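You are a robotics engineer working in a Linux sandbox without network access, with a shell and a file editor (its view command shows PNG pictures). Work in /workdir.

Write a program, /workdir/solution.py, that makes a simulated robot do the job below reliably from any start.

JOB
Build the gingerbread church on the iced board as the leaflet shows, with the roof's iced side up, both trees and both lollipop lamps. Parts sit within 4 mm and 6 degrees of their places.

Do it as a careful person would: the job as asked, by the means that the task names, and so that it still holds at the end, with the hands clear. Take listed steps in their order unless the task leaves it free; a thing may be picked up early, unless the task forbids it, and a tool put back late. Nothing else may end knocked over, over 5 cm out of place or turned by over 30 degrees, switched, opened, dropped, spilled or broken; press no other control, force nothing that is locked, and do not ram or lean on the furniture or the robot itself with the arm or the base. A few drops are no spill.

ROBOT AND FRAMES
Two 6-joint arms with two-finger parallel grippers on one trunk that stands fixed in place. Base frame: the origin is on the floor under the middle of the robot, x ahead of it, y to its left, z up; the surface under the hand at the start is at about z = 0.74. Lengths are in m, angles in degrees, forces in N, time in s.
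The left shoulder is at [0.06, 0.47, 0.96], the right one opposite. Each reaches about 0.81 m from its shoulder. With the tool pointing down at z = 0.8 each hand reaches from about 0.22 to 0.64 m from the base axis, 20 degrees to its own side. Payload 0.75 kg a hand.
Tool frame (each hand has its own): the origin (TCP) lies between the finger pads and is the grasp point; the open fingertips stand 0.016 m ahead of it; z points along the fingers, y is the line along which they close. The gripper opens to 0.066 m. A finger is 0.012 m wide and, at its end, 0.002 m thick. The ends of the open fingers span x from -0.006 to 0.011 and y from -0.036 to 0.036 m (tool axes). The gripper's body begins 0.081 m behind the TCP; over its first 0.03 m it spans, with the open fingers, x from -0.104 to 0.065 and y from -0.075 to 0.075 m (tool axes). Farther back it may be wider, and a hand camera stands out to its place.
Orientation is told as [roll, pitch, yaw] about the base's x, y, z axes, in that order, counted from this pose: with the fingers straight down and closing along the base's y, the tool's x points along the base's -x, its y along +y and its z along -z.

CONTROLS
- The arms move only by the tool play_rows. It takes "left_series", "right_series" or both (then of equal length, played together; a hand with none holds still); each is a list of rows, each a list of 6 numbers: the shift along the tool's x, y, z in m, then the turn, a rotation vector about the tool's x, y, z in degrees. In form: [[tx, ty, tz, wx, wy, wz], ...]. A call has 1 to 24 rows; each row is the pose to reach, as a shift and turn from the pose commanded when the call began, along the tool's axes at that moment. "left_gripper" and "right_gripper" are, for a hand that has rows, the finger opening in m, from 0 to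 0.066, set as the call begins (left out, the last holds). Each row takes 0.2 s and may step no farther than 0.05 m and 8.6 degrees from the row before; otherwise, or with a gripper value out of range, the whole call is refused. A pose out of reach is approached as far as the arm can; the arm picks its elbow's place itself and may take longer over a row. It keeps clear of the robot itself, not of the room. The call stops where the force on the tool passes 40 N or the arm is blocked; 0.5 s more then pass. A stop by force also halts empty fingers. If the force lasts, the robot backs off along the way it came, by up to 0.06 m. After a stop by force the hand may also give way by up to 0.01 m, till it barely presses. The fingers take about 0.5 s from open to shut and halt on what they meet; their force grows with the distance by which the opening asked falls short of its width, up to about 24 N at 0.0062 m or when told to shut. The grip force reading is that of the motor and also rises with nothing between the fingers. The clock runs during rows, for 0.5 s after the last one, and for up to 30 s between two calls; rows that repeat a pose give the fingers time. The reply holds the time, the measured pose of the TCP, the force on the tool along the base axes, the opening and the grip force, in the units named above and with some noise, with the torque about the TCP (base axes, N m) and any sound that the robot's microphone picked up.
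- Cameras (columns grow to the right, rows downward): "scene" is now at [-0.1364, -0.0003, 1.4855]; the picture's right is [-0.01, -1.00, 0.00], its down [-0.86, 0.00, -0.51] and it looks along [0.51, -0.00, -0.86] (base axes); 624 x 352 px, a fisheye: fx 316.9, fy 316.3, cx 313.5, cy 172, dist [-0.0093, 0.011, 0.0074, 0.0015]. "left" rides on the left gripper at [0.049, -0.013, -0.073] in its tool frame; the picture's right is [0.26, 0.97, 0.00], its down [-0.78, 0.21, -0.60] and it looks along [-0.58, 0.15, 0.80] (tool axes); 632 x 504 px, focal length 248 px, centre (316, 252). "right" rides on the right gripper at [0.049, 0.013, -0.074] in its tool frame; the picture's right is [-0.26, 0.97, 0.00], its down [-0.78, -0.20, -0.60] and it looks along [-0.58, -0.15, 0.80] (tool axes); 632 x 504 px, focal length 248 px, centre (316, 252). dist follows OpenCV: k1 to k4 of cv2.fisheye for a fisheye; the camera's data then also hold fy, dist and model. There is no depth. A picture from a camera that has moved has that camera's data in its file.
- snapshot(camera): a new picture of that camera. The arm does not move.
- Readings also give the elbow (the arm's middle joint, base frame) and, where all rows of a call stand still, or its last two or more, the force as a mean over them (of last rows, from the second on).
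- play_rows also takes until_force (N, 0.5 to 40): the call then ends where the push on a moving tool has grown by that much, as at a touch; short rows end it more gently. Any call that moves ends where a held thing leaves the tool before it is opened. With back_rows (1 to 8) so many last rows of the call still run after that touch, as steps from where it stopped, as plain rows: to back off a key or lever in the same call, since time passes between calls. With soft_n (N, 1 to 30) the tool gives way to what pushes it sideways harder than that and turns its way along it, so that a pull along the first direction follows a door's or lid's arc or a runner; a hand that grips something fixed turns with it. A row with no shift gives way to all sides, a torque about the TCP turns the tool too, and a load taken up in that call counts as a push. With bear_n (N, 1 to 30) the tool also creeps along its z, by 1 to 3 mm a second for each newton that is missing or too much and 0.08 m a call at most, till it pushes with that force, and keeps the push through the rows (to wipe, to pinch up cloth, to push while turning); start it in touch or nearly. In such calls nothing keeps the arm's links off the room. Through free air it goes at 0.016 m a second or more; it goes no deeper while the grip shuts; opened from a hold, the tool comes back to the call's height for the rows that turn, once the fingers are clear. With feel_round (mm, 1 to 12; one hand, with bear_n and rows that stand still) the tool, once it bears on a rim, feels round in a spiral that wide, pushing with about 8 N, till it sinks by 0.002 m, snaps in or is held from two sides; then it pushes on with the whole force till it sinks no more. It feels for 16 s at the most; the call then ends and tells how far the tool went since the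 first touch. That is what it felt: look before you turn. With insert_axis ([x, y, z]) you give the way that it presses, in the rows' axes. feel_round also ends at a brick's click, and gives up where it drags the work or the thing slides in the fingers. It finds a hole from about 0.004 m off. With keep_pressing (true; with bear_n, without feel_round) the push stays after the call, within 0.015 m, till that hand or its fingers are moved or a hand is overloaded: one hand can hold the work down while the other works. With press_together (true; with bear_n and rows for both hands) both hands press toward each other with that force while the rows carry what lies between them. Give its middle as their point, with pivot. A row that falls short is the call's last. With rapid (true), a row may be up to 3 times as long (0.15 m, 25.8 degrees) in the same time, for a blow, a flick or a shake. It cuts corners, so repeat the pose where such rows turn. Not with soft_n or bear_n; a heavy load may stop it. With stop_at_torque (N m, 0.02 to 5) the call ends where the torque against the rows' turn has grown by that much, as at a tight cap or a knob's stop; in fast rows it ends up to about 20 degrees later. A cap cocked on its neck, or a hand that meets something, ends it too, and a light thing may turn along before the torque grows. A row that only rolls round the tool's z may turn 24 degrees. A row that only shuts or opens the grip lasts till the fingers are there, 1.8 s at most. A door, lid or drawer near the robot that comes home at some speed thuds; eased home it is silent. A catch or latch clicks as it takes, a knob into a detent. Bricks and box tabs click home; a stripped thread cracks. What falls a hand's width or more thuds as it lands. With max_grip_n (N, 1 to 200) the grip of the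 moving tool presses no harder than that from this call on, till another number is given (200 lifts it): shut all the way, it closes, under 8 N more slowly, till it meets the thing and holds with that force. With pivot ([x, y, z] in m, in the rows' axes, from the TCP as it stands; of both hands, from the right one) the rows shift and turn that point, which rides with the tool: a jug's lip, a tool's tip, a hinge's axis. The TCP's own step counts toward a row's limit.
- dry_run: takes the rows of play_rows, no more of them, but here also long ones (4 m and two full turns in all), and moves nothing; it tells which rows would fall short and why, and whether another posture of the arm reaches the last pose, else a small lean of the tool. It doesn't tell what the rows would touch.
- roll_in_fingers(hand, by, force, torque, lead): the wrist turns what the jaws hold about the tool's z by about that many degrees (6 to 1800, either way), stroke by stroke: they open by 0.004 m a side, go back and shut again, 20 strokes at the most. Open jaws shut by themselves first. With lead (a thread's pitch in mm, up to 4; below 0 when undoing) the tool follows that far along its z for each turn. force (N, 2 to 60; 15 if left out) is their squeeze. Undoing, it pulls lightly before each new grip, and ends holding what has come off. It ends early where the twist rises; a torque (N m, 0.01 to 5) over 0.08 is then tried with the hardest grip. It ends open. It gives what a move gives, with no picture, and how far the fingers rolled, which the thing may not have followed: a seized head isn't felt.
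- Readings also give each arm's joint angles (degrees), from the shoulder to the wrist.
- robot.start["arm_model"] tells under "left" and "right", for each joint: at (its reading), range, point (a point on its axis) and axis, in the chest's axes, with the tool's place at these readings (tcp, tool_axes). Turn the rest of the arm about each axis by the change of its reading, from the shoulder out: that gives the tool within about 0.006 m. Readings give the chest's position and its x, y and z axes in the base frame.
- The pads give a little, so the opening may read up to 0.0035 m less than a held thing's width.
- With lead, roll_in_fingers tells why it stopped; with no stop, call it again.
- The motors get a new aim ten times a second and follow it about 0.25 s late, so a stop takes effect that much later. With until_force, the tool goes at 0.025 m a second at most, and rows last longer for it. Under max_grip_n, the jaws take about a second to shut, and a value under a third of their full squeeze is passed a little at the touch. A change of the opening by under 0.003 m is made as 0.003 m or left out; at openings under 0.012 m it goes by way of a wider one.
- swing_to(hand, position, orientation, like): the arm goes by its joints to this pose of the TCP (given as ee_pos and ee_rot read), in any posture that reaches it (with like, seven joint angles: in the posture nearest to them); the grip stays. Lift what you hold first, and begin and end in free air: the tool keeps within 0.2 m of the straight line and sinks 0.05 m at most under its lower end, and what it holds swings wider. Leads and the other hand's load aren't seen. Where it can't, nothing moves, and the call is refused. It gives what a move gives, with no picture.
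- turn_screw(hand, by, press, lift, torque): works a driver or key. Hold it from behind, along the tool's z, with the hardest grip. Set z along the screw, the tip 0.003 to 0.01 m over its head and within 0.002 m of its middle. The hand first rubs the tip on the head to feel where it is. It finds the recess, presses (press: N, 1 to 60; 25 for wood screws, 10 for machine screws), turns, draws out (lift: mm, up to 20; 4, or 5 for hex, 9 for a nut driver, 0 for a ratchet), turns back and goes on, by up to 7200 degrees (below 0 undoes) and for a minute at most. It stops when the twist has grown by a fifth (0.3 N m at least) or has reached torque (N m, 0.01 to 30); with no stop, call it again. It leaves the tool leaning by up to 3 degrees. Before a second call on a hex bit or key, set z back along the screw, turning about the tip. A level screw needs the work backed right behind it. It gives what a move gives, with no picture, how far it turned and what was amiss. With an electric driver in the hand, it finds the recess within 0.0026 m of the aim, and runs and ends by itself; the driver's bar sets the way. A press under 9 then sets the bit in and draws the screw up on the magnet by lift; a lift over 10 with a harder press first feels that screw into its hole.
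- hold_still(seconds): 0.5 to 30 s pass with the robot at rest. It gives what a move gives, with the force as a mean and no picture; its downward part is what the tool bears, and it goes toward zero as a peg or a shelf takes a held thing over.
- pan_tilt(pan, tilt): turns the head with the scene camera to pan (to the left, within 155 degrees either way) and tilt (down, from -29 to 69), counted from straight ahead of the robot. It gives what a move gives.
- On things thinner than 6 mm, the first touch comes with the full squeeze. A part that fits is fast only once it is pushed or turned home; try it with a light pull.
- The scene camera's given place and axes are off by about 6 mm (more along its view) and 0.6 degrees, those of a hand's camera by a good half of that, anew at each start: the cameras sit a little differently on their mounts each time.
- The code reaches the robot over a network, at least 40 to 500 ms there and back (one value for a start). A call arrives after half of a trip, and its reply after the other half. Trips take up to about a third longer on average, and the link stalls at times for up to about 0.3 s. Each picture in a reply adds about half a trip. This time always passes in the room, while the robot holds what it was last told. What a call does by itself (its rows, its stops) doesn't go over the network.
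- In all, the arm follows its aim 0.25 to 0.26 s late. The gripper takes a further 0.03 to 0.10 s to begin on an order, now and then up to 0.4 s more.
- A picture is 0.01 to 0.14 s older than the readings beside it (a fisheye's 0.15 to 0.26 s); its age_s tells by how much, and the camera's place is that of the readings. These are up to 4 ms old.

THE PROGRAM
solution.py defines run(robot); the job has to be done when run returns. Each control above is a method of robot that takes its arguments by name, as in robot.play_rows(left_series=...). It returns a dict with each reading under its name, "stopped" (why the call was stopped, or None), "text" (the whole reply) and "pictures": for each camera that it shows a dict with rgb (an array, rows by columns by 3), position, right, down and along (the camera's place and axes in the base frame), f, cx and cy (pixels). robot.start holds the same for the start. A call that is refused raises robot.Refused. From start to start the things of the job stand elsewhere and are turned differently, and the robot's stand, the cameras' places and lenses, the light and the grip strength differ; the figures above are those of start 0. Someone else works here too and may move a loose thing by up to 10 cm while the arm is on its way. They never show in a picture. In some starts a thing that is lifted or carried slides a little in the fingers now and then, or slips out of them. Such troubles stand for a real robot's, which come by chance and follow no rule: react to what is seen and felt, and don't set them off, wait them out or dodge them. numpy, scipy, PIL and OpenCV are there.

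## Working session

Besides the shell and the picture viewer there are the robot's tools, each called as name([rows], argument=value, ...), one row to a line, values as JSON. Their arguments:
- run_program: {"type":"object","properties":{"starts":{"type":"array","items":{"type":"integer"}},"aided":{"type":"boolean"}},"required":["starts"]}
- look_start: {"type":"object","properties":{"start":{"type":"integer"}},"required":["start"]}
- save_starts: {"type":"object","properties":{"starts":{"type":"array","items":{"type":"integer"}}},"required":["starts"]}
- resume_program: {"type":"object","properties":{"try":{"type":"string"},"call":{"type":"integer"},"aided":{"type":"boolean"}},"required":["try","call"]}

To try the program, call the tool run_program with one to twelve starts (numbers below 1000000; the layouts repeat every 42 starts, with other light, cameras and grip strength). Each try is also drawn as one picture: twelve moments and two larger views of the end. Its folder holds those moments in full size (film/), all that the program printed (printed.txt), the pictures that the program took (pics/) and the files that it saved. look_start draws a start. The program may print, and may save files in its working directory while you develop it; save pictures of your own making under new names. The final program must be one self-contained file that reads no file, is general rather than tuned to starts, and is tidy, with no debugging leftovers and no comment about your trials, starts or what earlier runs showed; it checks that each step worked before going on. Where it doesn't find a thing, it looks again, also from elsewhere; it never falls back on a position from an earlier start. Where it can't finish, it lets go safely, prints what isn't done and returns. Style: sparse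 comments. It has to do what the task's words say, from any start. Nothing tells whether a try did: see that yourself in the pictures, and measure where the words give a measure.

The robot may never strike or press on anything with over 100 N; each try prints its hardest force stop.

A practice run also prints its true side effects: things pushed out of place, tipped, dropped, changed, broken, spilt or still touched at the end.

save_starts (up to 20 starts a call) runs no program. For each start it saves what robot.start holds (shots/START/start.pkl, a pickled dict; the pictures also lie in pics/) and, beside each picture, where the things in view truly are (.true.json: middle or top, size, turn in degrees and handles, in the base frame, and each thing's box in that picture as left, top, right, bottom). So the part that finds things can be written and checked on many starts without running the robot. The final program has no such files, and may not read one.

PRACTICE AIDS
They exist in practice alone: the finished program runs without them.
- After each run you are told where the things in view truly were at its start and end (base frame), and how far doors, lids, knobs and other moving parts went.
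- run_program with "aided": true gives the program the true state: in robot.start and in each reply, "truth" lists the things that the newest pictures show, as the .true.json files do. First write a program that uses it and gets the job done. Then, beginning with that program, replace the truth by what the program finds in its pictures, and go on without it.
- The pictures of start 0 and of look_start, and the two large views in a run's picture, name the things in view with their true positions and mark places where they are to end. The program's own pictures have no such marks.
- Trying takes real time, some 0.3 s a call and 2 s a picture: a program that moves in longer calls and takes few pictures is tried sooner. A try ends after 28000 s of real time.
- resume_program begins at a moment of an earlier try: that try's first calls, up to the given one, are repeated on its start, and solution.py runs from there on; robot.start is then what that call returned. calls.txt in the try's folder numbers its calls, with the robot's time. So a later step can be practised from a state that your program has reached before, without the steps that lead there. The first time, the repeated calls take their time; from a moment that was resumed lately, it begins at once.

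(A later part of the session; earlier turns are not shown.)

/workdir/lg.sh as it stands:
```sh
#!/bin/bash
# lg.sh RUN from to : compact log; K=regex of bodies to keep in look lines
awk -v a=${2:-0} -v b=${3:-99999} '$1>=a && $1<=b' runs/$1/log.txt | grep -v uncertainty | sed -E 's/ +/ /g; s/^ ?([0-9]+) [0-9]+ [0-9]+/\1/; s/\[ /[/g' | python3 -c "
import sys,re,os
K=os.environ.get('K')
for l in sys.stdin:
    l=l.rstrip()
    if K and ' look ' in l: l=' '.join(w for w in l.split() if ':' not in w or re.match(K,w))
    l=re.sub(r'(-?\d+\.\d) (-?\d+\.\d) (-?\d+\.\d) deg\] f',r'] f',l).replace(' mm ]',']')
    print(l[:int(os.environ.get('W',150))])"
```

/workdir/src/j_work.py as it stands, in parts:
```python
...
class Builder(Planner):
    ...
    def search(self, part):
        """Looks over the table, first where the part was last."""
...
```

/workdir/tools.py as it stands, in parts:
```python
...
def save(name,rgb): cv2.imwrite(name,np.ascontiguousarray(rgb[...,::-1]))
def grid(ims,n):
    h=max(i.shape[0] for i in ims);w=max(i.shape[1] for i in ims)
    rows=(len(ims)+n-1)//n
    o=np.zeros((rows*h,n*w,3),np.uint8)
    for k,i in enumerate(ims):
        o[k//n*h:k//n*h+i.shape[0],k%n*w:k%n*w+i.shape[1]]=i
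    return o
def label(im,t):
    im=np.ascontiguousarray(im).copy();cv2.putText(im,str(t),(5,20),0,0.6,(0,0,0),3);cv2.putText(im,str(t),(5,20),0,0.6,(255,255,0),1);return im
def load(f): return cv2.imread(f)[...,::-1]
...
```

View /workdir/tmp/a.png

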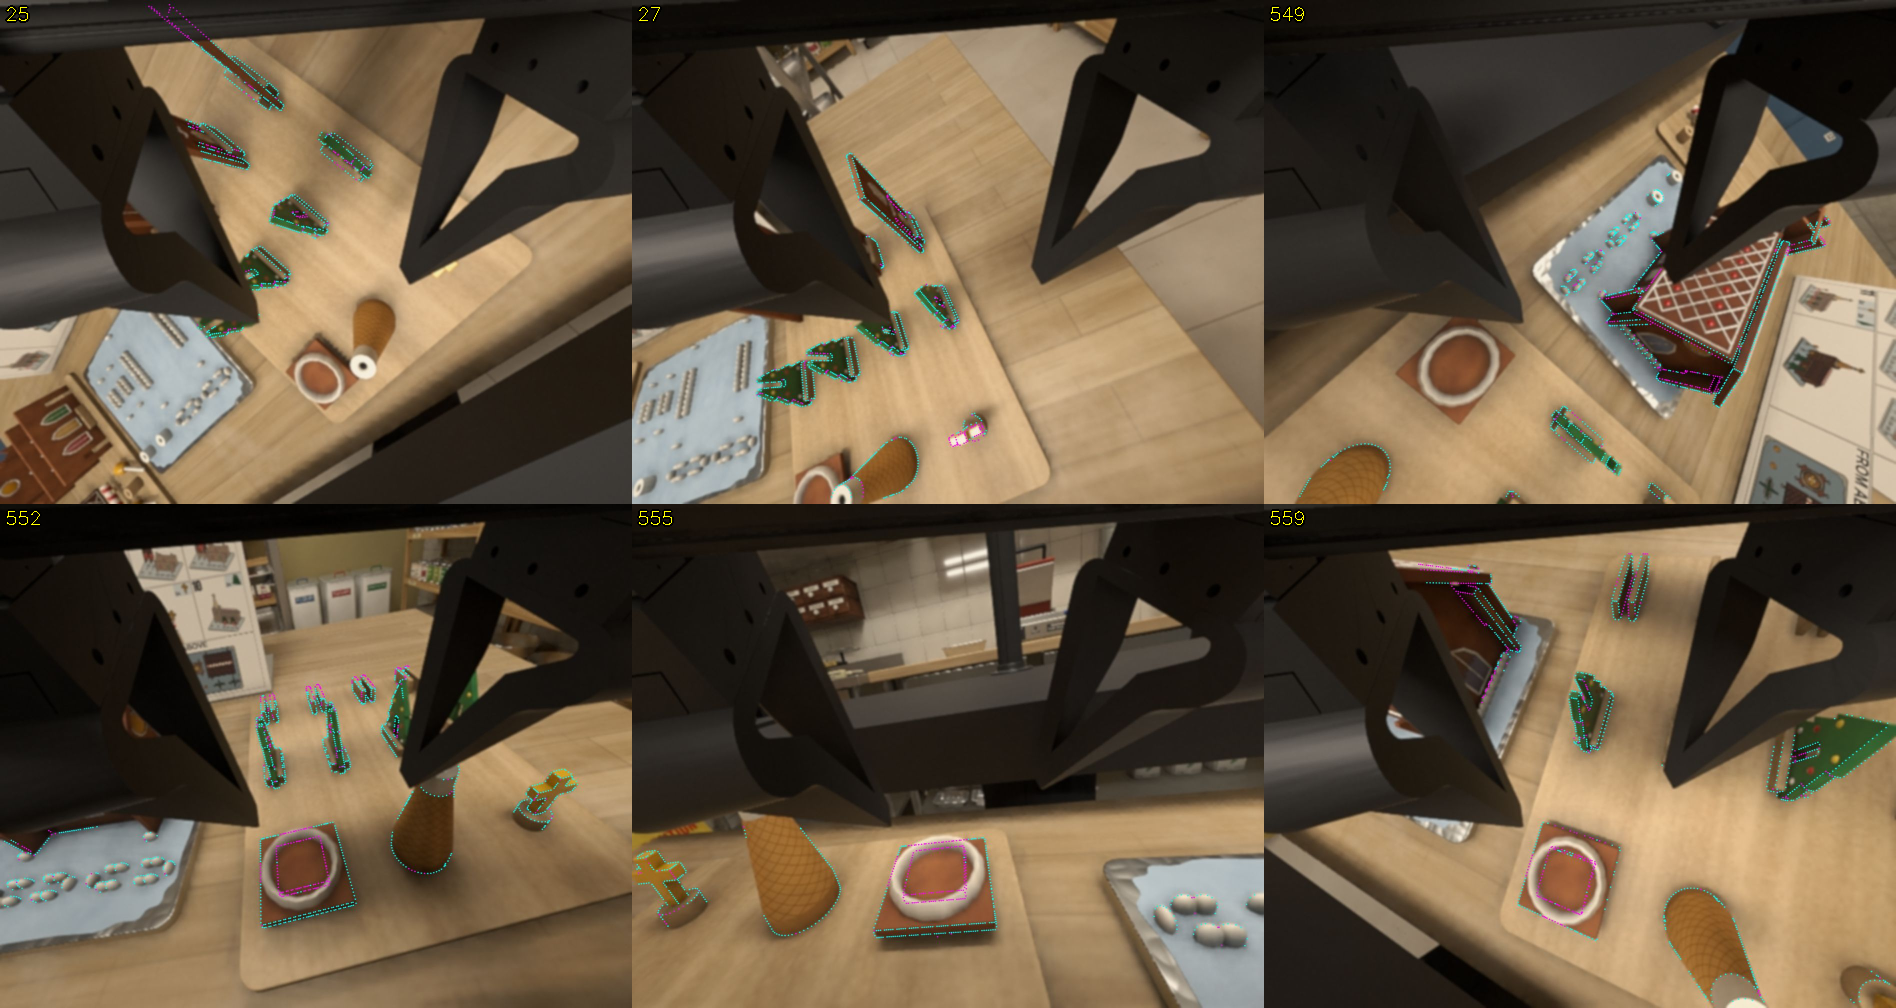

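```bash
cd /workdir && cat > pk.py <<'EOF'
"""pk.py RUN [kind]: every peck: offset before sinking, heights after each sink step."""
import sys,glob,re
import numpy as np
rows=[]
for d in sorted(glob.glob('runs/%s*'%sys.argv[1])):
    last=None;sinks=[];nl=0
    for l in open(d+'/log.txt'):
        m=re.search(r'part \[([^\]]*)\]',l)
        v=m and np.array([float(x) for x in re.findall(r'-?\d+\.\d',m.group(1))])
        if ' line ' in l and m: last=v;sinks=[];nl+=1
        if ' sink ' in l: sinks.append(v)
        m=re.search(r'peck (.*?) (\d+) (through|CAUGHT)',l)
        if m:
            rows.append((d[9:],l.split()[0],m.group(1),int(m.group(2)),m.group(3),last,sinks,nl));nl=0
for r in rows:
    if len(sys.argv)>2 and re.search(sys.argv[2],'%s %d'%(r[2],r[3])):
        print('%-8s %4s %s %d %s n%d'%(r[0],r[1],r[2][:6],r[3],r[4][0],r[7]),'%4.1f %4.1f r%4.1f %4.1f %4.1f|'%(*r[5][:2],*r[5][3:]),' '.join('%.1f(%.1f,%.1f)'%(s[2],s[0],s[1]) for s in r[6]))
EOF
python3 pk.py 038 'cross|nave wall 76' | cut -c1-170
```

```text
start0    129 nave w 76 C n5 -0.7 -0.1 r 0.1  0.0 -0.2| 78.8(1.2,1.1)
start0    139 nave w 76 C n2  0.2  0.3 r 0.0 -0.4  0.2| 71.3(-0.8,-0.5) 71.5(-0.3,-0.3) 71.6(0.5,0.2)
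start0    146 nave w 76 C n2 -0.2  0.4 r 0.1 -0.1 -0.0| 76.2(1.2,2.6)
start0    157 nave w 76 C n4 -0.5 -0.5 r-0.2  0.1  0.0| 76.0(-0.1,0.1)
start0    176 nave w 76 t n10 -1.7 -0.9 r-0.3  0.4  0.2| 72.5(-1.4,-0.4) 69.1(-1.9,-0.6) 65.7(-1.8,-0.5) 64.5(-1.6,-0.7) 63.2(-2.1,-0.9)
start0    218 nave w 76 C n3 -1.0 -0.1 r-0.0 -0.1  0.1| 74.7(-0.1,-0.0)
start0    232 nave w 76 t n2 -0.5 -0.1 r 0.0 -0.1  0.2| 73.7(-0.1,0.9) 70.9(-0.9,0.7) 68.0(-1.2,0.6) 67.5(-0.6,1.1) 67.6(-0.5,1.4) 66.1(-0.6,1.2) 64.7(-0.7,1.0) 63.0(-0.9
start1    136 nave w 76 t n1  0.0  0.1 r 0.3 -0.1 -0.3| 72.8(-1.3,1.4) 71.2(-1.2,1.6) 68.4(-1.9,0.8) 67.1(-2.2,0.6) 66.6(-1.7,1.2) 65.7(-1.5,1.5) 63.4(-1.4,1.5)
start1    193 nave w 76 t n3 -0.4  0.2 r 0.0  0.3 -0.0| 72.0(0.2,0.7) 69.1(-0.4,0.2) 68.6(-0.1,0.5) 67.5(-0.3,0.5) 66.8(-0.0,0.6) 64.9(-0.2,0.6) 63.4(-0.4,0.6)
start11   185 nave w 76 t n3  0.4 -0.7 r-0.1 -0.1  0.1| 72.4(0.2,-0.4) 70.3(0.3,-0.6) 69.8(0.2,-0.6) 68.2(-0.1,0.0) 65.7(0.1,-0.6) 64.8(-0.1,-0.8) 63.4(0.1,-1.0)
start11   274 nave w 76 C n1 -0.0 -0.7 r-0.2 -0.3 -0.3| 75.4(-0.1,0.8)
start11   294 nave w 76 t n8 -0.3  0.2 r-0.1 -0.2 -0.0| 72.8(-0.0,-0.2) 70.0(0.2,-0.7) 68.2(0.6,-1.0) 68.0(0.6,-1.0) 66.1(0.6,-0.9) 65.5(0.1,-0.4) 63.6(-0.4,-0.2)
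start18   147 nave w 76 t n9  0.6 -0.7 r-0.2 -0.2  0.2| 73.2(-0.0,-0.0) 71.0(-0.2,0.1) 70.4(-0.2,0.2) 68.8(-0.3,0.1) 67.9(-0.3,0.2) 66.0(-0.4,-0.0) 64.9(-0.6,-0.4) 63.4(-
start18   204 nave w 76 t n9 -1.5 -1.0 r-0.1  0.3 -0.2| 72.1(-0.1,-0.4) 71.1(-0.1,-0.5) 70.0(-0.5,-0.1) 69.8(-0.5,0.0) 68.2(-0.4,0.3) 66.3(-0.7,0.4) 64.5(-0.5,0.6) 62.7(-
start2    166 nave w 76 C n5 -0.7 -0.5 r 0.2 -0.0  0.1| 79.9(0.5,0.6)
start2    181 nave w 76 C n10 -0.8  0.6 r-0.2  0.0  0.1| 74.9(-0.5,-0.4)
start2    201 nave w 76 t n6 -0.4 -1.2 r-0.3  0.1 -0.1| 72.1(-0.3,-1.2) 70.5(-0.4,-0.9) 69.8(-0.3,-1.1) 67.2(-0.6,-1.4) 66.7(-0.7,-1.6) 66.4(-0.0,-1.5) 64.0(-0.2,-1.5) 62
start2    302 nave w 76 C n1  0.2 -0.0 r-0.1 -0.2  0.2| 77.7(0.5,1.0)
start2    323 nave w 76 t n6  0.4  0.2 r 0.1 -0.1  0.1| 73.3(0.4,0.1) 71.2(-0.2,-0.4) 70.3(0.2,0.3) 69.0(0.4,0.1) 67.6(0.5,0.6) 65.5(0.1,0.1) 63.7(-0.2,0.2)
start2    821 cross 12 C n1  0.1  0.3 r 0.1 -0.2 -0.3| 10.4(0.0,1.0)
start2    838 cross 12 C n4  0.3  0.5 r-0.0 -0.2 -0.3| 8.6(-0.3,0.4) 7.2(-0.2,0.1) 7.0(0.0,0.1) 7.0(-0.3,0.6)
start2    852 cross 12 C n2  0.3  0.4 r 0.1  0.1 -0.2| 8.1(-0.2,-0.2) 7.8(-0.3,-0.5) 5.2(-0.3,-1.0) 5.3(-0.2,-1.4) 5.8(-0.5,-1.3)
start2    872 cross 12 C n6 -0.9  0.5 r 0.2  0.3 -0.2| 10.2(0.1,0.7) 8.3(0.2,1.1) 6.5(0.2,1.0) 6.3(0.3,1.2)
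start2    893 cross 12 C n8 -0.7 -0.3 r 0.1 -0.1  0.3| 9.1(-0.3,-0.0) 8.6(-0.2,-0.4) 8.3(-0.4,-0.5)
start2    909 cross 12 C n6  0.3 -0.9 r 0.1  0.2 -0.1| 12.8(-0.2,-1.0)
start2    920 cross 12 C n2  0.1  0.2 r 0.2 -0.1  0.0| 10.5(0.7,0.4)
start2    935 cross 12 C n4  0.6  0.7 r 0.1  0.1  0.1| 11.1(0.4,1.0)
start2    954 cross 12 C n10  1.2  0.4 r 0.3  0.1  0.0| 12.8(0.9,0.4)
start2    973 cross 12 C n4  1.2  1.3 r-0.0  0.0 -0.0| 9.2(0.9,0.9) 8.8(0.8,1.0) 7.6(0.9,0.9)
start2   1009 cross 12 C n4 -0.5 -0.0 r-0.1 -0.3 -0.2| 9.4(-0.0,-0.3) 6.7(0.4,-0.5) 5.0(0.5,-0.2) 5.5(0.4,0.1) 2.8(0.3,0.1) 2.8(0.4,0.3) 0.9(0.4,0.4) 1.4(0.3,0.8)
start30   198 nave w 76 C n9 -0.4  1.3 r 0.1 -0.2 -0.0| 78.0(0.6,1.1)
start30   214 nave w 76 C n10 -0.7  0.8 r 0.1  0.1 -0.3| 77.3(0.2,0.6)
start30   230 nave w 76 C n8 -0.5  0.5 r 0.0  0.0 -0.1| 72.5(0.1,0.8) 71.2(0.2,0.9) 70.5(-0.0,0.9) 69.8(0.5,0.7)
start30   239 nave w 76 C n4 -0.9  0.2 r 0.1  0.2  0.1| 76.5(2.0,2.8)
start30   253 nave w 76 C n6 -0.1  1.2 r-0.0  0.1 -0.3| 75.1(0.5,1.8)
start30   272 nave w 76 t n4  0.1  0.4 r 0.1 -0.0  0.0| 73.5(0.6,0.9) 70.3(-0.6,-0.4) 69.5(-0.4,0.2) 69.0(-0.3,0.4) 66.2(-0.6,-0.2) 64.8(0.3,1.2) 63.6(0.5,1.1)
start30   320 nave w 76 t n5 -0.2  0.7 r 0.2 -0.1 -0.0| 73.3(0.9,1.3) 71.8(0.8,1.5) 70.6(1.1,1.6) 68.0(0.3,1.1) 67.7(0.5,1.1) 65.6(-0.2,0.5) 64.3(-0.4,0.7) 62.6(-0.3,0.7)
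start30   840 cross 12 C n5  0.4  0.3 r 0.3 -0.1  0.1| 9.1(0.3,0.2) 7.5(0.3,-0.1) 5.8(0.1,0.2) 4.6(0.1,0.0) 2.7(0.2,0.1) 0.8(0.6,0.1) 0.7(0.6,0.1) -0.1(1.6,0.4)
start4    158 nave w 76 C n9  0.0  0.2 r 0.3 -0.3 -0.1| 80.6(1.8,1.8)
start4    168 nave w 76 C n4 -0.2  0.1 r 0.1  0.1 -0.1| 76.5(1.4,1.7)
start4    176 nave w 76 C n2  0.4 -0.6 r-0.0 -0.3 -0.2| 78.7(0.8,0.7)
start4    183 nave w 76 C n2 -0.2 -0.5 r-0.2 -0.2 -0.2| 76.9(0.5,1.8)
start4    200 nave w 76 t n6 -0.1 -0.7 r-0.3 -0.1  0.1| 72.8(-0.0,-0.6) 68.6(-0.9,-1.6) 68.1(-0.7,-1.4) 67.9(-0.2,-1.0) 67.7(-0.1,-0.8) 65.8(-0.3,-0.9) 63.2(-0.8,-1.4)
start4    241 nave w 76 C n3 -0.4  0.4 r 0.1 -0.0 -0.1| 77.9(0.7,0.8)
start4    249 nave w 76 C n2 -0.7 -0.0 r-0.2  0.1  0.2| 76.3(2.0,2.0)
start4    265 nave w 76 t n6  0.5 -0.3 r-0.1 -0.0  0.1| 73.8(0.3,-0.5) 71.8(0.6,-0.1) 69.5(0.0,-0.7) 66.3(-0.5,-0.8) 64.9(-0.4,-0.9) 63.5(-0.8,-1.0)
start4    872 cross 12 C n5 -0.0 -0.6 r-0.1 -0.1  0.1| 9.2(0.1,-0.4) 8.1(0.1,-0.8) 8.4(0.1,-0.7)
start4    892 cross 12 t n4  0.3  0.2 r 0.1 -0.1  0.1| 5.7(0.3,-0.1) 4.5(0.5,0.2) 1.5(0.5,-0.1) 1.2(0.4,-0.3) 1.3(0.1,-0.1) 0.8(-0.3,0.1) -0.6(-1.2,-0.0) -2.1(-1.5,0.1)
start5    127 nave w 76 t n5  0.2 -0.4 r 0.0 -0.0  0.1| 73.7(-0.5,-0.7) 72.3(-0.6,-0.8) 70.9(-0.3,-0.7) 69.4(-0.4,-0.8) 68.1(-0.7,-1.0) 66.1(-0.5,-0.9) 64.1(-0.9,-1.1) 62
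start5    175 nave w 76 t n3  0.2 -1.3 r 0.0 -0.0 -0.1| 72.7(0.6,-1.5) 72.0(0.7,-1.4) 69.4(1.0,-1.3) 67.7(1.3,-1.0) 66.4(0.6,-1.6) 64.7(0.7,-1.8) 63.1(0.5,-1.8)
start5    631 cross 12 C n3 -0.6 -0.3 r 0.0  0.2 -0.1| 6.2(-0.7,-0.5) 6.1(-0.4,-1.0) 5.9(-0.2,-1.2) 5.2(-0.1,-1.5) 1.8(-0.4,-1.1) 1.4(-0.2,-1.3) 0.6(0.4,-1.5) -0.1(0.8,-1
start5    674 cross 12 C n10  0.4 -1.9 r-0.1  0.5  0.2| 10.1(1.0,-1.9) 9.5(0.9,-2.1)
start5    688 cross 12 C n4 -0.3  0.5 r 0.0  0.2 -0.0| 9.5(-0.3,0.5) 9.6(-0.7,0.2)
start5    705 cross 12 C n6 -0.5 -0.1 r-0.1  0.3  0.1| 8.3(-0.2,0.4) 7.5(-0.4,0.2) 7.5(-0.5,0.2)
start5    718 cross 12 C n4 -0.4 -0.9 r-0.1  0.1  0.0| 10.6(-0.4,-1.1)
start5    728 cross 12 C n2 -0.8  0.1 r-0.0  0.0 -0.2| 10.0(-0.7,0.4) 8.8(-0.7,0.3)
start5    746 cross 12 t n4 -0.9  0.1 r 0.0  0.1 -0.2| 7.6(-0.9,0.3) 6.0(-0.8,0.5) 4.5(-1.1,0.3) 3.4(-1.4,0.3) 1.4(-1.0,0.5) 1.1(-1.4,0.3) -0.1(-2.3,-0.3) -1.1(-2.3,-0.1)
start6    175 nave w 76 t n7  0.7  0.6 r 0.1 -0.1  0.0| 72.5(0.2,0.3) 68.6(-0.6,-0.3) 66.5(-0.7,-0.5) 65.0(-0.7,-0.4) 63.6(-0.9,-0.6)
start6    259 nave w 76 C n5  0.1  0.6 r 0.1 -0.1 -0.1| 73.6(0.2,0.3) 72.6(0.5,0.6) 71.0(1.0,0.3) 69.4(0.9,0.7) 68.4(1.4,0.4)
start6    272 nave w 76 C n4  0.0  0.8 r 0.3 -0.2  0.0| 73.5(-0.6,1.4) 70.8(-0.8,1.3) 69.7(-0.7,1.4) 68.7(-0.7,1.8) 68.5(0.1,2.4)
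start6    283 nave w 76 C n6  0.5  0.1 r-0.1 -0.2 -0.1| 77.6(1.6,0.7)
start6    303 nave w 76 C n8 -0.7 -0.8 r 0.0 -0.1  0.1| 73.7(0.5,-0.1) 72.1(0.6,-0.1) 70.6(0.4,-0.1) 69.2(0.3,-0.2) 68.8(0.4,-0.3)
start6    313 nave w 76 C n4  0.3  0.1 r 0.1  0.1  0.0| 75.1(0.9,0.1)
start6    326 nave w 76 C n6  0.4  0.5 r-0.1 -0.0 -0.1| 75.0(0.7,0.7)
start6    346 nave w 76 C n10  1.5 -0.0 r-0.0 -0.2  0.0| 73.9(1.4,-0.2) 72.7(1.5,-0.2) 70.6(0.9,-0.8) 69.2(0.9,-0.8) 68.4(1.1,-0.8)
start6    355 nave w 76 C n4 -0.6  0.9 r-0.1 -0.2  0.1| 74.4(-0.2,0.8)
start6    371 nave w 76 t n4  0.4 -0.7 r-0.3 -0.0  0.1| 73.7(1.1,-0.6) 71.7(1.1,-0.4) 68.7(0.5,-0.9) 68.2(1.1,-0.5) 66.7(0.8,-0.7) 66.5(1.5,-0.3) 64.5(1.0,-0.8) 62.7(0.5,
start6    976 cross 12 C n1 -0.1 -0.5 r-0.1 -0.1 -0.1| 10.9(0.1,0.2)
start6    989 cross 12 C n2  0.1 -0.5 r 0.0  0.0 -0.1| 11.0(1.0,0.2)
start6   1010 cross 12 C n4 -0.4 -0.0 r-0.1 -0.3 -0.3| 8.6(-0.5,0.3) 7.1(-0.4,0.4) 6.0(-0.5,0.3) 5.1(-0.3,0.5) 1.1(-0.1,0.4) -0.2(-0.4,1.0) -0.3(-0.4,1.2) -0.4(-0.6,1.3)
start6   1041 cross 12 C n2  0.0  0.4 r-0.1  0.1 -0.1| 10.9(0.3,0.6)
start6   1056 cross 12 C n4  0.0  0.6 r-0.2  0.3 -0.2| 8.6(0.4,0.8) 7.3(-0.0,0.6) 7.4(0.3,0.7)
start6   1072 cross 12 C n6  0.9  0.2 r 0.1 -0.1  0.0| 10.0(1.0,0.2) 9.1(1.4,0.2)
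start6   1087 cross 12 C n4  0.5 -0.1 r-0.3  0.0 -0.4| 8.6(1.0,-0.2) 8.7(1.2,-0.1) 8.7(1.6,0.1)
start6   1104 cross 12 C n10 -1.0  0.8 r-0.1  0.4 -0.2| 10.9(-1.0,0.2)
start6   1117 cross 12 C n4 -0.4  1.3 r 0.0  0.0  0.1| 10.5(-0.4,1.5)
start6   1136 cross 12 C n10 -1.4 -0.1 r 0.1 -0.1 -0.0| 10.4(-0.8,0.3)
start6   1163 cross 12 C n10 -0.7  1.0 r 0.2  0.1 -0.0| 8.4(-1.2,0.4) 6.7(-1.4,0.3) 6.8(-0.8,0.7) 5.1(-0.4,0.7) 3.1(-0.9,0.0) 1.9(-0.7,0.1) 1.0(-0.6,0.0) 0.2(-1.0,-0.4)
start7    161 nave w 76 t n5 -1.0 -0.6 r-0.2  0.2  0.1| 72.4(-0.5,-0.4) 70.6(-0.3,-0.6) 70.2(0.1,-0.3) 67.8(-0.7,-1.2) 67.6(-0.7,-1.4) 65.3(-0.6,-1.0) 63.3(0.0,-0.6)
start7    207 nave w 76 t n5 -1.0 -0.6 r-0.2  0.0 -0.0| 72.8(-0.5,0.0) 70.9(-0.0,0.2) 69.5(-0.6,-0.1) 68.6(-0.4,-0.2) 66.8(-0.0,0.3) 65.0(-1.0,-0.3) 63.8(-0.8,-0.3)
start8    180 nave w 76 t n1 -0.3  0.1 r 0.1  0.1  0.1| 71.3(-0.1,-0.1) 70.1(0.1,-0.3) 68.4(0.4,-0.2) 67.8(0.6,0.2) 66.2(0.8,0.1) 64.8(0.8,-0.1) 63.4(0.6,-0.2)
start8    232 nave w 76 t n7  0.4 -0.3 r-0.2 -0.2  0.2| 73.6(0.9,0.1) 70.1(0.5,-0.2) 69.5(0.8,0.2) 68.3(0.7,0.5) 64.3(-0.3,-0.3) 63.4(0.0,-0.3)
start9    164 nave w 76 C n1 -0.3 -1.1 r 0.1  0.1 -0.3| 78.1(-0.1,0.5)
start9    180 nave w 76 C n10 -0.6 -0.7 r-0.1  0.2  0.1| 73.4(0.1,-0.7) 73.1(0.5,-0.3)
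start9    198 nave w 76 t n6 -0.9 -1.2 r-0.3  0.2 -0.0| 73.0(-0.0,-0.8) 71.9(0.4,-0.4) 70.9(0.5,-0.2) 69.7(0.2,-0.4) 68.0(0.5,-0.4) 66.1(0.7,-0.3) 65.0(0.5,-0.6) 61.1(-0.
start9    326 nave w 76 C n6  0.4 -0.5 r-0.0 -0.1  0.0| 78.1(1.8,0.3)
start9    344 nave w 76 C n8  0.5 -1.0 r-0.0 -0.3  0.0| 78.0(0.9,0.3)
start9    353 nave w 76 C n4 -0.6 -0.0 r 0.2 -0.1 -0.2| 77.6(0.8,0.4)
start9    372 nave w 76 t n8  0.0 -0.3 r 0.2 -0.2 -0.1| 73.5(0.8,0.2) 71.4(0.4,-0.1) 70.5(0.3,-0.1) 66.3(0.2,-0.5) 66.1(0.6,-0.3) 65.4(1.0,0.3) 62.9(0.7,0.1)
start9    926 cross 12 C n5  0.0 -0.4 r-0.3  0.1 -0.1| 9.0(0.2,-0.4) 7.1(0.6,-0.5) 6.6(0.7,-0.5) 5.0(1.0,-0.5) 3.1(0.8,-0.6) 1.3(0.7,-0.5) 0.4(0.8,-0.8) -0.4(0.8,-0.8)
```

```bash
cd /workdir && K='xx' W=150 ./lg.sh 038_start4 152 200 | grep " line \| sink "; K='xx' W=150 ./lg.sh 038_start9 318 353 | grep " line \| sink "; head -c 600 runs/038_start4/calls.txt; sed -n '155,160p' runs/038_start4/calls.txt | cut -c1-600
```

```text
152 line l off [-0.4 0.7 -2.0] f [0.3 -1.2 -3.5] part [-1.6 -0.5 82.7 mm -0.3 0.0 0.0 deg]
153 line l off [-0.4 1.7 -3.0] f [-6.7 6.6 -0.3] part [-2.1 -0.8 76.0 mm -0.5 0.4 0.1 deg]
154 line l off [0.5 0.3 -0.6] f [0.7 0.8 -3.7] part [-2.7 -0.3 82.5 mm -0.5 0.6 0.2 deg]
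155 line l off [0.8 -1.0 2.2] f [10.4 -8.5 -0.9] part [1.2 0.7 81.1 mm -0.1 -0.3 0.1 deg]
156 line l off [1.3 -1.1 2.4] f [9. -6.5 -1.6] part [2.6 2.3 90.4 mm 0.2 -0.7 0.0 deg]
157 line l off [-0.2 0.1 1.9] f [10.9 -9.5 -0.4] part [0.0 0.2 80.9 mm 0.3 -0.3 -0.1 deg]
158 sink part [1.8 1.8 80.6 mm 0.7 -0.7 -0.0 deg] step 7.4 f [6. -5.9 -0.1]
159 line l off [1.4 -0.3 2.1] f [2.4 -1.6 -1.9] part [2.1 3.4 88.1 mm 0.9 -0.7 0.2 deg]
164 line l off [-1.4 0.6 -3.7] f [2.7 -3.1 2. ] part [-0.7 -1.7 75.3 mm -0.3 -0.0 -0.1 deg]
166 line l off [0.1 0.1 -0.5] f [1.4 -2.4 -2.8] part [-0.7 -1.4 81.9 mm -0.1 -0.1 -0.1 deg]
167 line l off [0.1 0.0 -1.5] f [-8.4 7.8 -1.4] part [-0.2 0.1 77.5 mm 0.1 0.1 -0.1 deg]
168 sink part [1.4 1.7 76.5 mm 0.4 -0.3 0.0 deg] step 5.7 f [-0.7 0.9 1.3]
169 line l off [-0.0 -0.2 -0.0] f [-0.7 0.4 -3.3] part [1.5 1.3 86.0 mm -0.0 -0.2 0.0 deg]
174 line l off [-0.4 -0.3 0.3] f [10.3 -9.9 -0.6] part [0.4 -0.6 79.2 mm -0.0 -0.3 -0.2 deg]
176 sink part [0.8 0.7 78.7 mm 0.3 -0.7 -0.1 deg] step 6.6 f [7.2 -7. 0.5]
177 line l off [-0.7 0.7 -2.1] f [0.3 1. -4.6] part [-0.2 -0.4 83.9 mm -0.1 -0.4 -0.3 deg]
181 line l off [-0.2 0.2 -0.9] f [-10. 8.8 -0.5] part [-0.2 -0.5 78.0 mm -0.2 -0.2 -0.2 deg]
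183 sink part [0.5 1.8 76.9 mm 0.4 -0.2 -0.2 deg] step 6.0 f [0. 0.3 2. ]
184 line l off [0.3 -0.3 0.8] f [1.2 -0.5 -2.7] part [0.7 1.9 86.8 mm 0.2 -0.2 -0.2 deg]
188 line l off [-0.5 1.0 1.5] f [-1.9 1.1 -1.9] part [-2.0 -0.9 80.5 mm -0.2 0.2 0.0 deg]
190 line l off [0.2 -0.4 1.1] f [-2.3 1.7 -3.1] part [-1.4 -0.8 88.3 mm -0.4 0.1 -0.1 deg]
191 line l off [0.5 -0.6 3.0] f [1.5 -1.3 0.7] part [0.0 0.4 82.0 mm 0.1 -0.3 0.1 deg]
192 line l off [-0.3 0.8 -3.0] f [0.7 1.2 -3.8] part [-1.1 0.0 86.0 mm 0.0 -0.0 0.0 deg]
193 line l off [-0.2 -0.7 -1.0] f [-1.4 1.2 1.6] part [-0.1 -0.7 77.9 mm -0.3 -0.1 0.1 deg]
194 sink part [-0.0 -0.6 72.8 mm -0.2 -0.1 -0.1 deg] step 6.0 f [-0.6 0.6 1.6]
195 sink part [-0.9 -1.6 68.6 mm -0.3 -0.0 -0.0 deg] step 1.5 f [4. -3.7 0.4]
196 sink part [-0.7 -1.4 68.1 mm -0.3 -0.1 -0.0 deg] step 1.5 f [2.9 -0.6 0.8]
197 sink part [-0.2 -1.0 67.9 mm -0.2 -0.2 -0.1 deg] step 1.5 f [1.7 -1.5 1.5]
198 sink part [-0.1 -0.8 67.7 mm -0.2 -0.2 -0.1 deg] step 1.5 f [0.4 -0.2 0.7]
199 sink part [-0.3 -0.9 65.8 mm -0.1 -0.2 -0.2 deg] step 1.5 f [1.8 -1.7 1.9]
200 sink part [-0.8 -1.4 63.2 mm -0.2 -0.1 -0.2 deg] step 1.5 f [2.2 -2.2 2.5]
320 line l off [-0.7 0.7 -2.0] f [-3.6 7.9 -0.8] part [-1.4 -1.1 77.0 mm 0.0 0.2 -0.1 deg]
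322 line l off [0.1 0.4 -1.7] f [0.2 -0.2 -3.8] part [-2.2 -1.1 81.8 mm -0.1 0.5 -0.1 deg]
323 line l off [0.4 -1.1 -1.5] f [-1.7 2.8 1.5] part [0.6 -0.3 77.6 mm -0.1 0.1 0.0 deg]
324 line l off [1.0 -1.5 0.7] f [0.3 -0.9 -2.4] part [2.3 0.4 85.2 mm -0.2 0.0 0.2 deg]
325 line l off [0.1 -0.8 -0.0] f [7.3 -9.2 -0.7] part [0.4 -0.5 79.0 mm -0.0 -0.1 0.0 deg]
326 sink part [1.8 0.3 78.1 mm 0.2 -0.6 -0.1 deg] step 6.5 f [4.6 -4.3 -0.3]
327 line l off [0.4 -0.7 -1.1] f [-0.2 0.3 -4.1] part [2.4 0.5 84.9 mm 0.2 -0.4 -0.3 deg]
336 line l off [1.1 -0.2 1.1] f [-0.8 -0.5 1.8] part [0.4 0.7 80.1 mm 0.1 -0.5 0.0 deg]
338 line l off [0.8 -1.0 1.1] f [3.4 -5.1 -2.1] part [1.7 1.8 87.7 mm 0.3 -0.8 0.2 deg]
339 line l off [0.7 -1.3 1.8] f [0.2 -0.4 1.2] part [1.4 0.3 80.8 mm 0.2 -0.5 0.1 deg]
340 line l off [0.7 -0.8 0.2] f [3.7 -5. -2.6] part [2.6 1.1 88.1 mm 0.4 -0.8 0.2 deg]
341 line l off [0.2 -1.6 1.7] f [0.8 -0.8 0.4] part [1.7 -0.5 80.7 mm -0.1 -0.5 0.2 deg]
342 line l off [-0.0 -0.2 -1.6] f [-0.5 1.6 -4.2] part [1.6 -0.7 86.1 mm -0.2 -0.2 0.2 deg]
343 line l off [-0.4 -0.7 0.5] f [2.6 -2.5 0.4] part [0.5 -1.0 79.5 mm -0.0 -0.3 0.0 deg]
344 sink part [0.9 0.3 78.0 mm 0.2 -0.5 -0.0 deg] step 6.7 f [1. -3.2 1.2]
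345 line l off [0.2 0.1 -2.2] f [-0.5 -0.1 -3.4] part [0.6 0.4 83.8 mm 0.2 -0.3 -0.1 deg]
349 line l off [0.7 -1.2 1.2] f [0.9 -0.7 2.2] part [0.8 0.2 80.2 mm 0.2 -0.3 -0.3 deg]
351 line l off [0.2 -0.6 -1.1] f [-0.7 0.2 -3.7] part [1.3 0.0 85.9 mm -0.1 -0.3 -0.2 deg]
352 line l off [0.4 -0.1 1.3] f [3. -5. -0.3] part [-0.6 -0.0 80.3 mm 0.2 -0.1 -0.2 deg]
353 sink part [0.8 0.4 77.6 mm 0.3 -0.5 -0.1 deg] step 7.2 f [0.7 -0.7 1. ]
1 1.8 s swing_to
2 3.7 s swing_to
3 5.1 s pan_tilt
4 5.3 s snapshot
5 8.8 s pan_tilt
6 8.9 s snapshot
7 11.2 s pan_tilt
8 11.4 s snapshot
9 18.9 s play_rows
10 19.0 s snapshot
11 31.0 s play_rows
12 31.2 s snapshot
13 36.3 s play_rows
14 36.5 s snapshot
15 43.5 s play_rows
16 43.7 s snapshot
17 49.0 s play_rows
18 49.2 s snapshot
19 52.6 s play_rows
20 52.8 s snapshot
21 57.8 s play_rows
22 62.1 s play_rows
23 62.3 s snapshot
24 70.1 s play_rows
25 70.2 s snapshot
26 77.2 s play_rows
27 77.3 s snapshot
28 83.6 s play_rows
29 83.8 s snapshot
30 86.7 s play_rows
31 86.9 s snapshot
32 90.4 s play155 360.1 s play_rows
156 361.9 s play_rows
157 364.0 s play_rows
158 366.1 s play_rows
159 367.9 s play_rows
160 368.1 s snapshot
```

```bash
cd /workdir && K='cr|sp' W=170 ./lg.sh 038_start2 803 910 | grep -v " line \| sink " | cut -c1-150; cat sh.py
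```

```text
803 checkpoint 803
803 ===== 13 cross
803 plan r [8. -0. 23.] dir [-0.71 0. -0.71] release [0.0 0.0 0.0 mm -0.0 -0.0 0.0 deg]
805 look r cr18:76/68
806 grip r 22 -> 21.1
809 grip r 0 -> 5.9
809 take cross [-0.6 0.0 0.5 mm -0.0 0.1 0.0 deg] (13.7s)
810 plan r [9. -0. 22.] dir [-0.71 0. -0.71] release [0.0 0.0 0.0 mm -0.0 -0.0 0.0 deg]
813 look r cr18:55/53
815 look l cr18:72/77 sp20:73/64
818 look l cr18:63/92 sp20:68/88 (4.4s)
818 measure_held cross in hand [9.4 -0.0 24.9 mm -0.0 -135.2 0.2 deg] true-est - (24.5s)
820 look l cr18:58/88 sp20:64/93
821 peck cross 12 CAUGHT (9.3s)
823 look r cr18:57/54
827 look l cr18:74/65 sp20:65/97
830 look l cr18:71/50 sp20:69/76
830 measure_held cross in hand [9.7 0.1 25.3 mm 0.0 -135.1 0.1 deg] true-est - (31.2s)
832 look l cr18:75/52 sp20:72/76
838 peck cross 12 CAUGHT (15.6s)
840 look r cr18:53/51
842 look l cr18:73/89 sp20:71/102 (5.4s)
845 look l cr18:67/78 sp20:44/47 (6.8s)
845 measure_held cross in hand [9.2 0.1 25.4 mm 0.1 -134.9 0.1 deg] true-est - (32.9s)
847 look l cr18:61/77 sp20:53/50
852 peck cross 12 CAUGHT (17.2s)
854 look r cr18:56/52
857 look l cr18:71/51 sp20:65/88
860 look l cr18:68/98 sp20:68/93
862 look l cr18:69/75 sp20:71/89
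862 measure_held cross in hand [9.6 0.1 25.6 mm -0.0 -134.5 -0.3 deg] true-est - (37.1s)
864 look l cr18:70/69 sp20:69/90
872 peck cross 12 CAUGHT (20.7s)
874 look r cr18:55/50
878 look l cr18:71/77 sp20:62/91 (4.3s)
882 look l cr18:51/82 sp20:71/90
882 measure_held cross in hand [9.9 0.0 25.4 mm -0.2 -134.4 -0.3 deg] true-est - (38.2s)
884 look l cr18:61/80 sp20:75/90
893 peck cross 12 CAUGHT (20.7s)
895 look r cr18:48/52
898 look l cr18:53/77 sp20:64/78
900 look l cr18:62/49 sp20:63/51
902 look l cr18:78/37 sp20:55/76
902 measure_held cross in hand [9.4 0.0 25.9 mm -0.1 -135.6 -0.3 deg] true-est - (30.8s)
904 look l cr18:76/36 sp20:54/70
909 peck cross 12 CAUGHT (18.5s)
import sys,glob
from tools import *
run=sorted(glob.glob('runs/%s*'%sys.argv[1]))[0];sc=float(sys.argv[2]);n=int(sys.argv[3])
ims=[]
for a in sys.argv[4:]:
    a,*crop=a.split(':')
    if a.isdigit(): a=str(min((int(f[-8:-4]) for f in glob.glob(f'{run}/v*.jpg')),key=lambda k:abs(k-int(a))))
    f=(glob.glob(f'{run}/v{int(a):04d}.jpg') if a.isdigit() else glob.glob(f'{run}/**/{a}*',recursive=True))[0];im=load(f)
    if '/pics/' in f and 'scene' not in f: im=im[::-1,::-1]
    if crop: x,y,w,h=map(int,crop[0].split(','));im=im[y:y+h,x:x+w]
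    ims.append(label(cv2.resize(np.ascontiguousarray(im),None,fx=sc,fy=sc,interpolation=cv2.INTER_AREA if sc<1 else cv2.INTER_CUBIC),a))
save('tmp/a.png',grid(ims,n))
```

```bash
cd /workdir && python3 - <<'EOF'
import cv2, numpy as np, glob
from tools import *
ims=[]
for run,n in [('038_start2',818),('038_start2',830),('038_start2',860),('038_start2',882),('038_start2',898),('038_start2',1010),('038_start4',866),('038_start30',830)]:
    fs=glob.glob(f'runs/{run}/v*.jpg');f=min(fs,key=lambda f:abs(int(f[-8:-4])-n))
    im=load(f).astype(float)
    y=(im[...,0]>150)&(im[...,1]>110)&(im[...,2]<0.3*im[...,0])
    y=cv2.morphologyEx(y.astype(np.uint8),cv2.MORPH_OPEN,np.ones((5,5)))
    k,l,s,c=cv2.connectedComponentsWithStats(y)
    j=1+np.argmin([np.hypot(*(c[i]-[632,600])) if s[i,4]>150 else 1e9 for i in range(1,k)])
    cx,cy=c[j].astype(int);x0=np.clip(cx-130,0,1000);y0=np.clip(cy-110,0,740)
    ims.append(label(cv2.resize(im[y0:y0+260,x0:x0+260].astype(np.uint8),None,fx=1.8,fy=1.8,interpolation=cv2.INTER_CUBIC),f[-8:-4]))
save('tmp/a.png',grid(ims,4))
EOF
```

```text
(no output)
```

View /workdir/tmp/a.png

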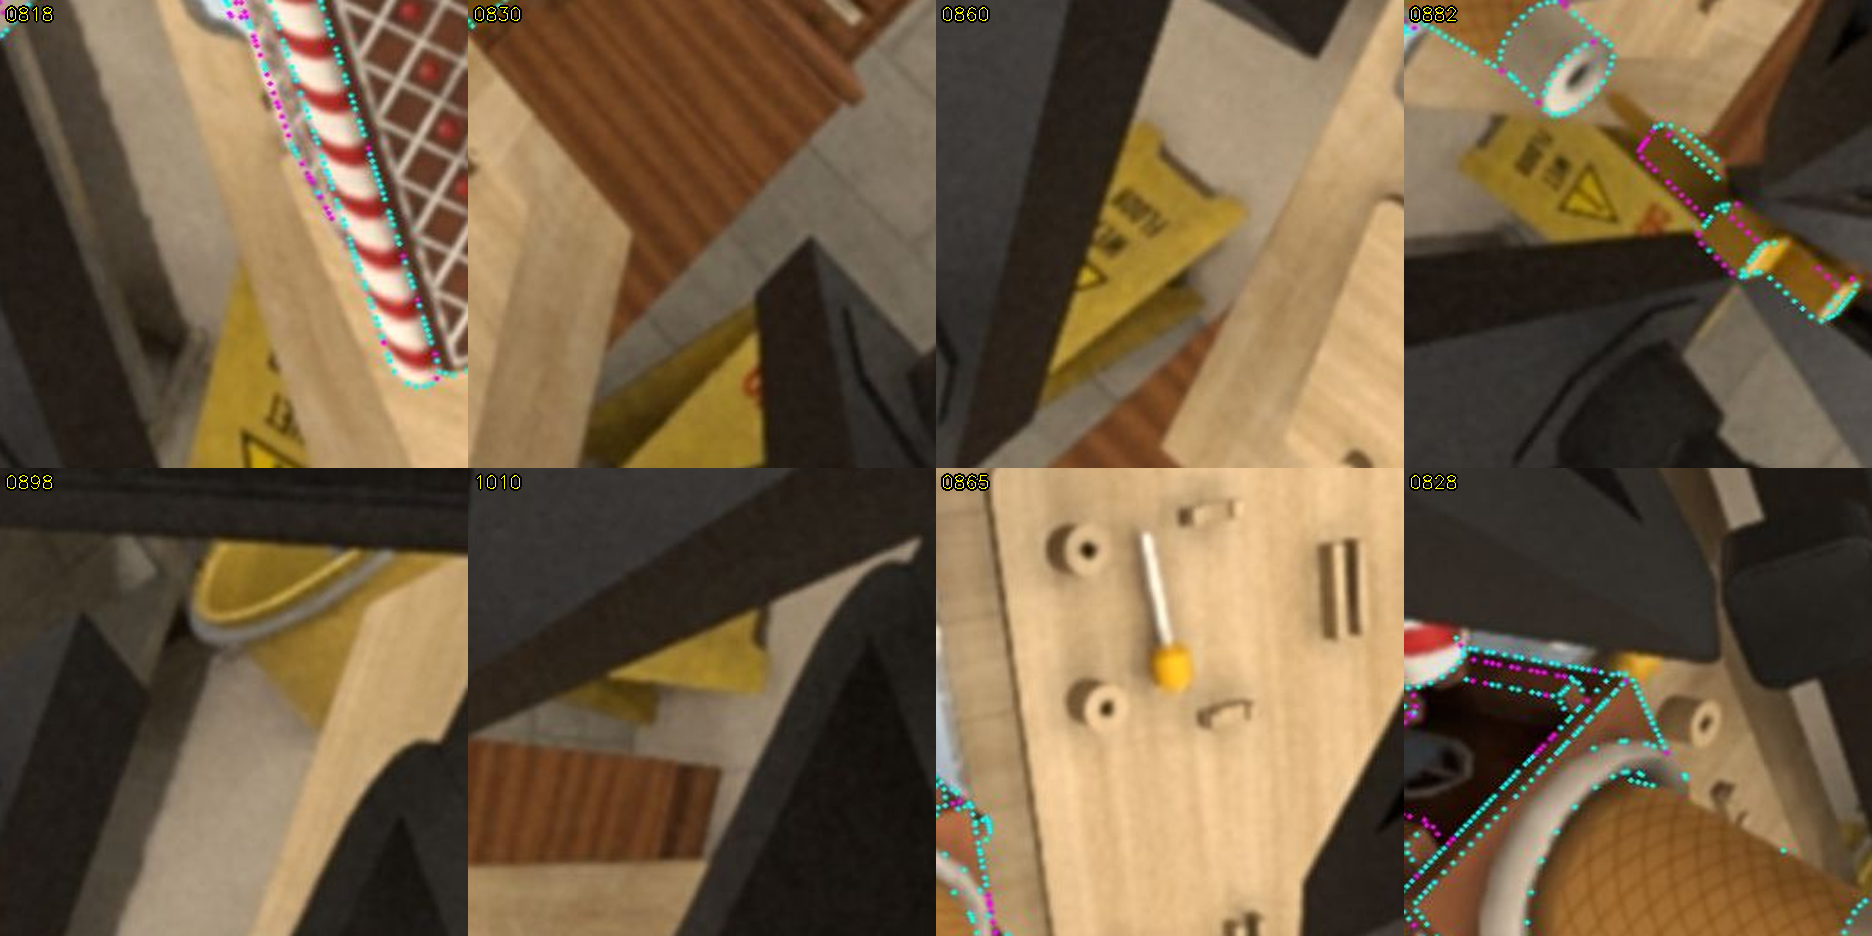

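```bash
cd /workdir && cat rp.py; cat tools.py | head -50; ls runs/038_start2/pics | head -5; cat ed.py
```

```text
"""Offline access to a run's pictures with the world of a checkpoint."""
from dev import *
import json
class Still:
    class Refused(Exception): pass
def builder(run,n):
    st=pickle.load(open(f'runs/{run}/state{n:04d}.pkl','rb'));R=Still()
    R.start={**st['start'],'pictures':{c:{**p,'rgb':np.zeros(p['rgb'],np.uint8)} for c,p in st['start']['pictures'].items()}}
    B=Builder(R);W=B.world;W.P=st['P'].copy()
    for b,(parent,local,known) in zip(W.bodies,st['bodies']): b.parent,b.local,b.known=None if parent is None else W.bodies[parent],local,known
    for g,k in zip(B.goals,st['parts']): g.part=None if k is None else W.bodies[k]
    for h,(values,held,q) in zip(B.hands,st['hands']):
        vars(h).update({k:v for k,v in values.items() if np.shape(v)==np.shape(getattr(h,k))});h.held,h.joints.q=None if held is None else W.bodies[held],q
    vars(B).update(st['own']);B.run=run
    calls=[l.split() for l in open(f'runs/{run}/calls.txt')];ids=[int(c[0]) for c in calls if 'snapshot' in c[-1]]
    B.files=dict(zip(ids,[f for f in sorted(glob.glob(f'runs/{run}/pics/*.json'),key=lambda f:int(os.path.basename(f).split('_')[0])) if '/000_' not in f and 'true' not in f]))
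    B.moves=pickle.load(open(f'runs/{run}/moves.pkl','rb'))
    return B
def shot(B,n):
    f=B.files[n];d=json.load(open(f));d['rgb']=load(f[:-4]+'png');side=f[:-5].split('_')[-1];hand=B.hands[SIDES.index(side)]
    for m in B.moves:
        if m[0]<=n: B.hands[SIDES.index(m[1])].joints.q=m[5]
    B.robot.snapshot=lambda camera:{'pictures':{camera:d}}
    return hand
import json,pickle,numpy as np,cv2
def truth(s):
    th={}
    for c in ['scene','left','right']:
        for t in json.load(open(f'shots/{s}/pics/000_{c}.true.json'))['things']:
            th[(t['name'],tuple(t['centre']))]=t
    return [th[k] for k in sorted(th)]
def start(s): return pickle.load(open(f'shots/{s}/start.pkl','rb'))
def save(name,rgb): cv2.imwrite(name,np.ascontiguousarray(rgb[...,::-1]))
def grid(ims,n):
    h=max(i.shape[0] for i in ims);w=max(i.shape[1] for i in ims)
    rows=(len(ims)+n-1)//n
    o=np.zeros((rows*h,n*w,3),np.uint8)
    for k,i in enumerate(ims):
        o[k//n*h:k//n*h+i.shape[0],k%n*w:k%n*w+i.shape[1]]=i
    return o
def label(im,t):
    im=np.ascontiguousarray(im).copy();cv2.putText(im,str(t),(5,20),0,0.6,(0,0,0),3);cv2.putText(im,str(t),(5,20),0,0.6,(255,255,0),1);return im
def load(f): return cv2.imread(f)[...,::-1]
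def sheet(files,out,n=3,rot=True,scale=1):
    ims=[]
    for f in files:
        im=load(f)
        if rot and 'scene' not in f: im=im[::-1,::-1]
        if scale!=1: im=cv2.resize(np.ascontiguousarray(im),None,fx=scale,fy=scale,interpolation=cv2.INTER_CUBIC)
        ims.append(label(im,f.split('/')[-1]))
    save(out,grid(ims,n))
def log(run): return pickle.load(open(f'runs/{run}/log.pkl','rb'))
def snaps(run): return [(e[1],e[2],e[3]['pictures'][e[1]],e[3]) for e in log(run) if e[0]=='snap']
def show(S,ids,out,n=3,scale=1):
    save(out,grid([label(cv2.resize(np.ascontiguousarray(S[i][2]['rgb'][::-1,::-1]),None,fx=scale,fy=scale,interpolation=cv2.INTER_CUBIC),f'{i} {S[i][1]}') for i in ids],n))
000_left.json
000_left.png
000_right.json
000_right.png
000_scene.json
"""Small editing helper: with Ed('j') as e: e.rep(a,b); e.cut(a,b,new)"""
import glob
class Ed:
    def __init__(s,k): s.f=k if '.' in k else glob.glob('/workdir/src/%s_*.py'%k)[0]; s.s=open(s.f).read()
    def __enter__(s): return s
    def __exit__(s,t,*a):
        if t is None: open(s.f,'w').write(s.s)
    def rep(s,a,b):
        assert s.s.count(a)==1,(s.s.count(a),a); s.s=s.s.replace(a,b)
    def cut(s,a,b,new):
        i=s.s.index(a); j=s.s.index(b,i) if b else len(s.s); s.s=s.s[:i]+new+s.s[j:]
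```

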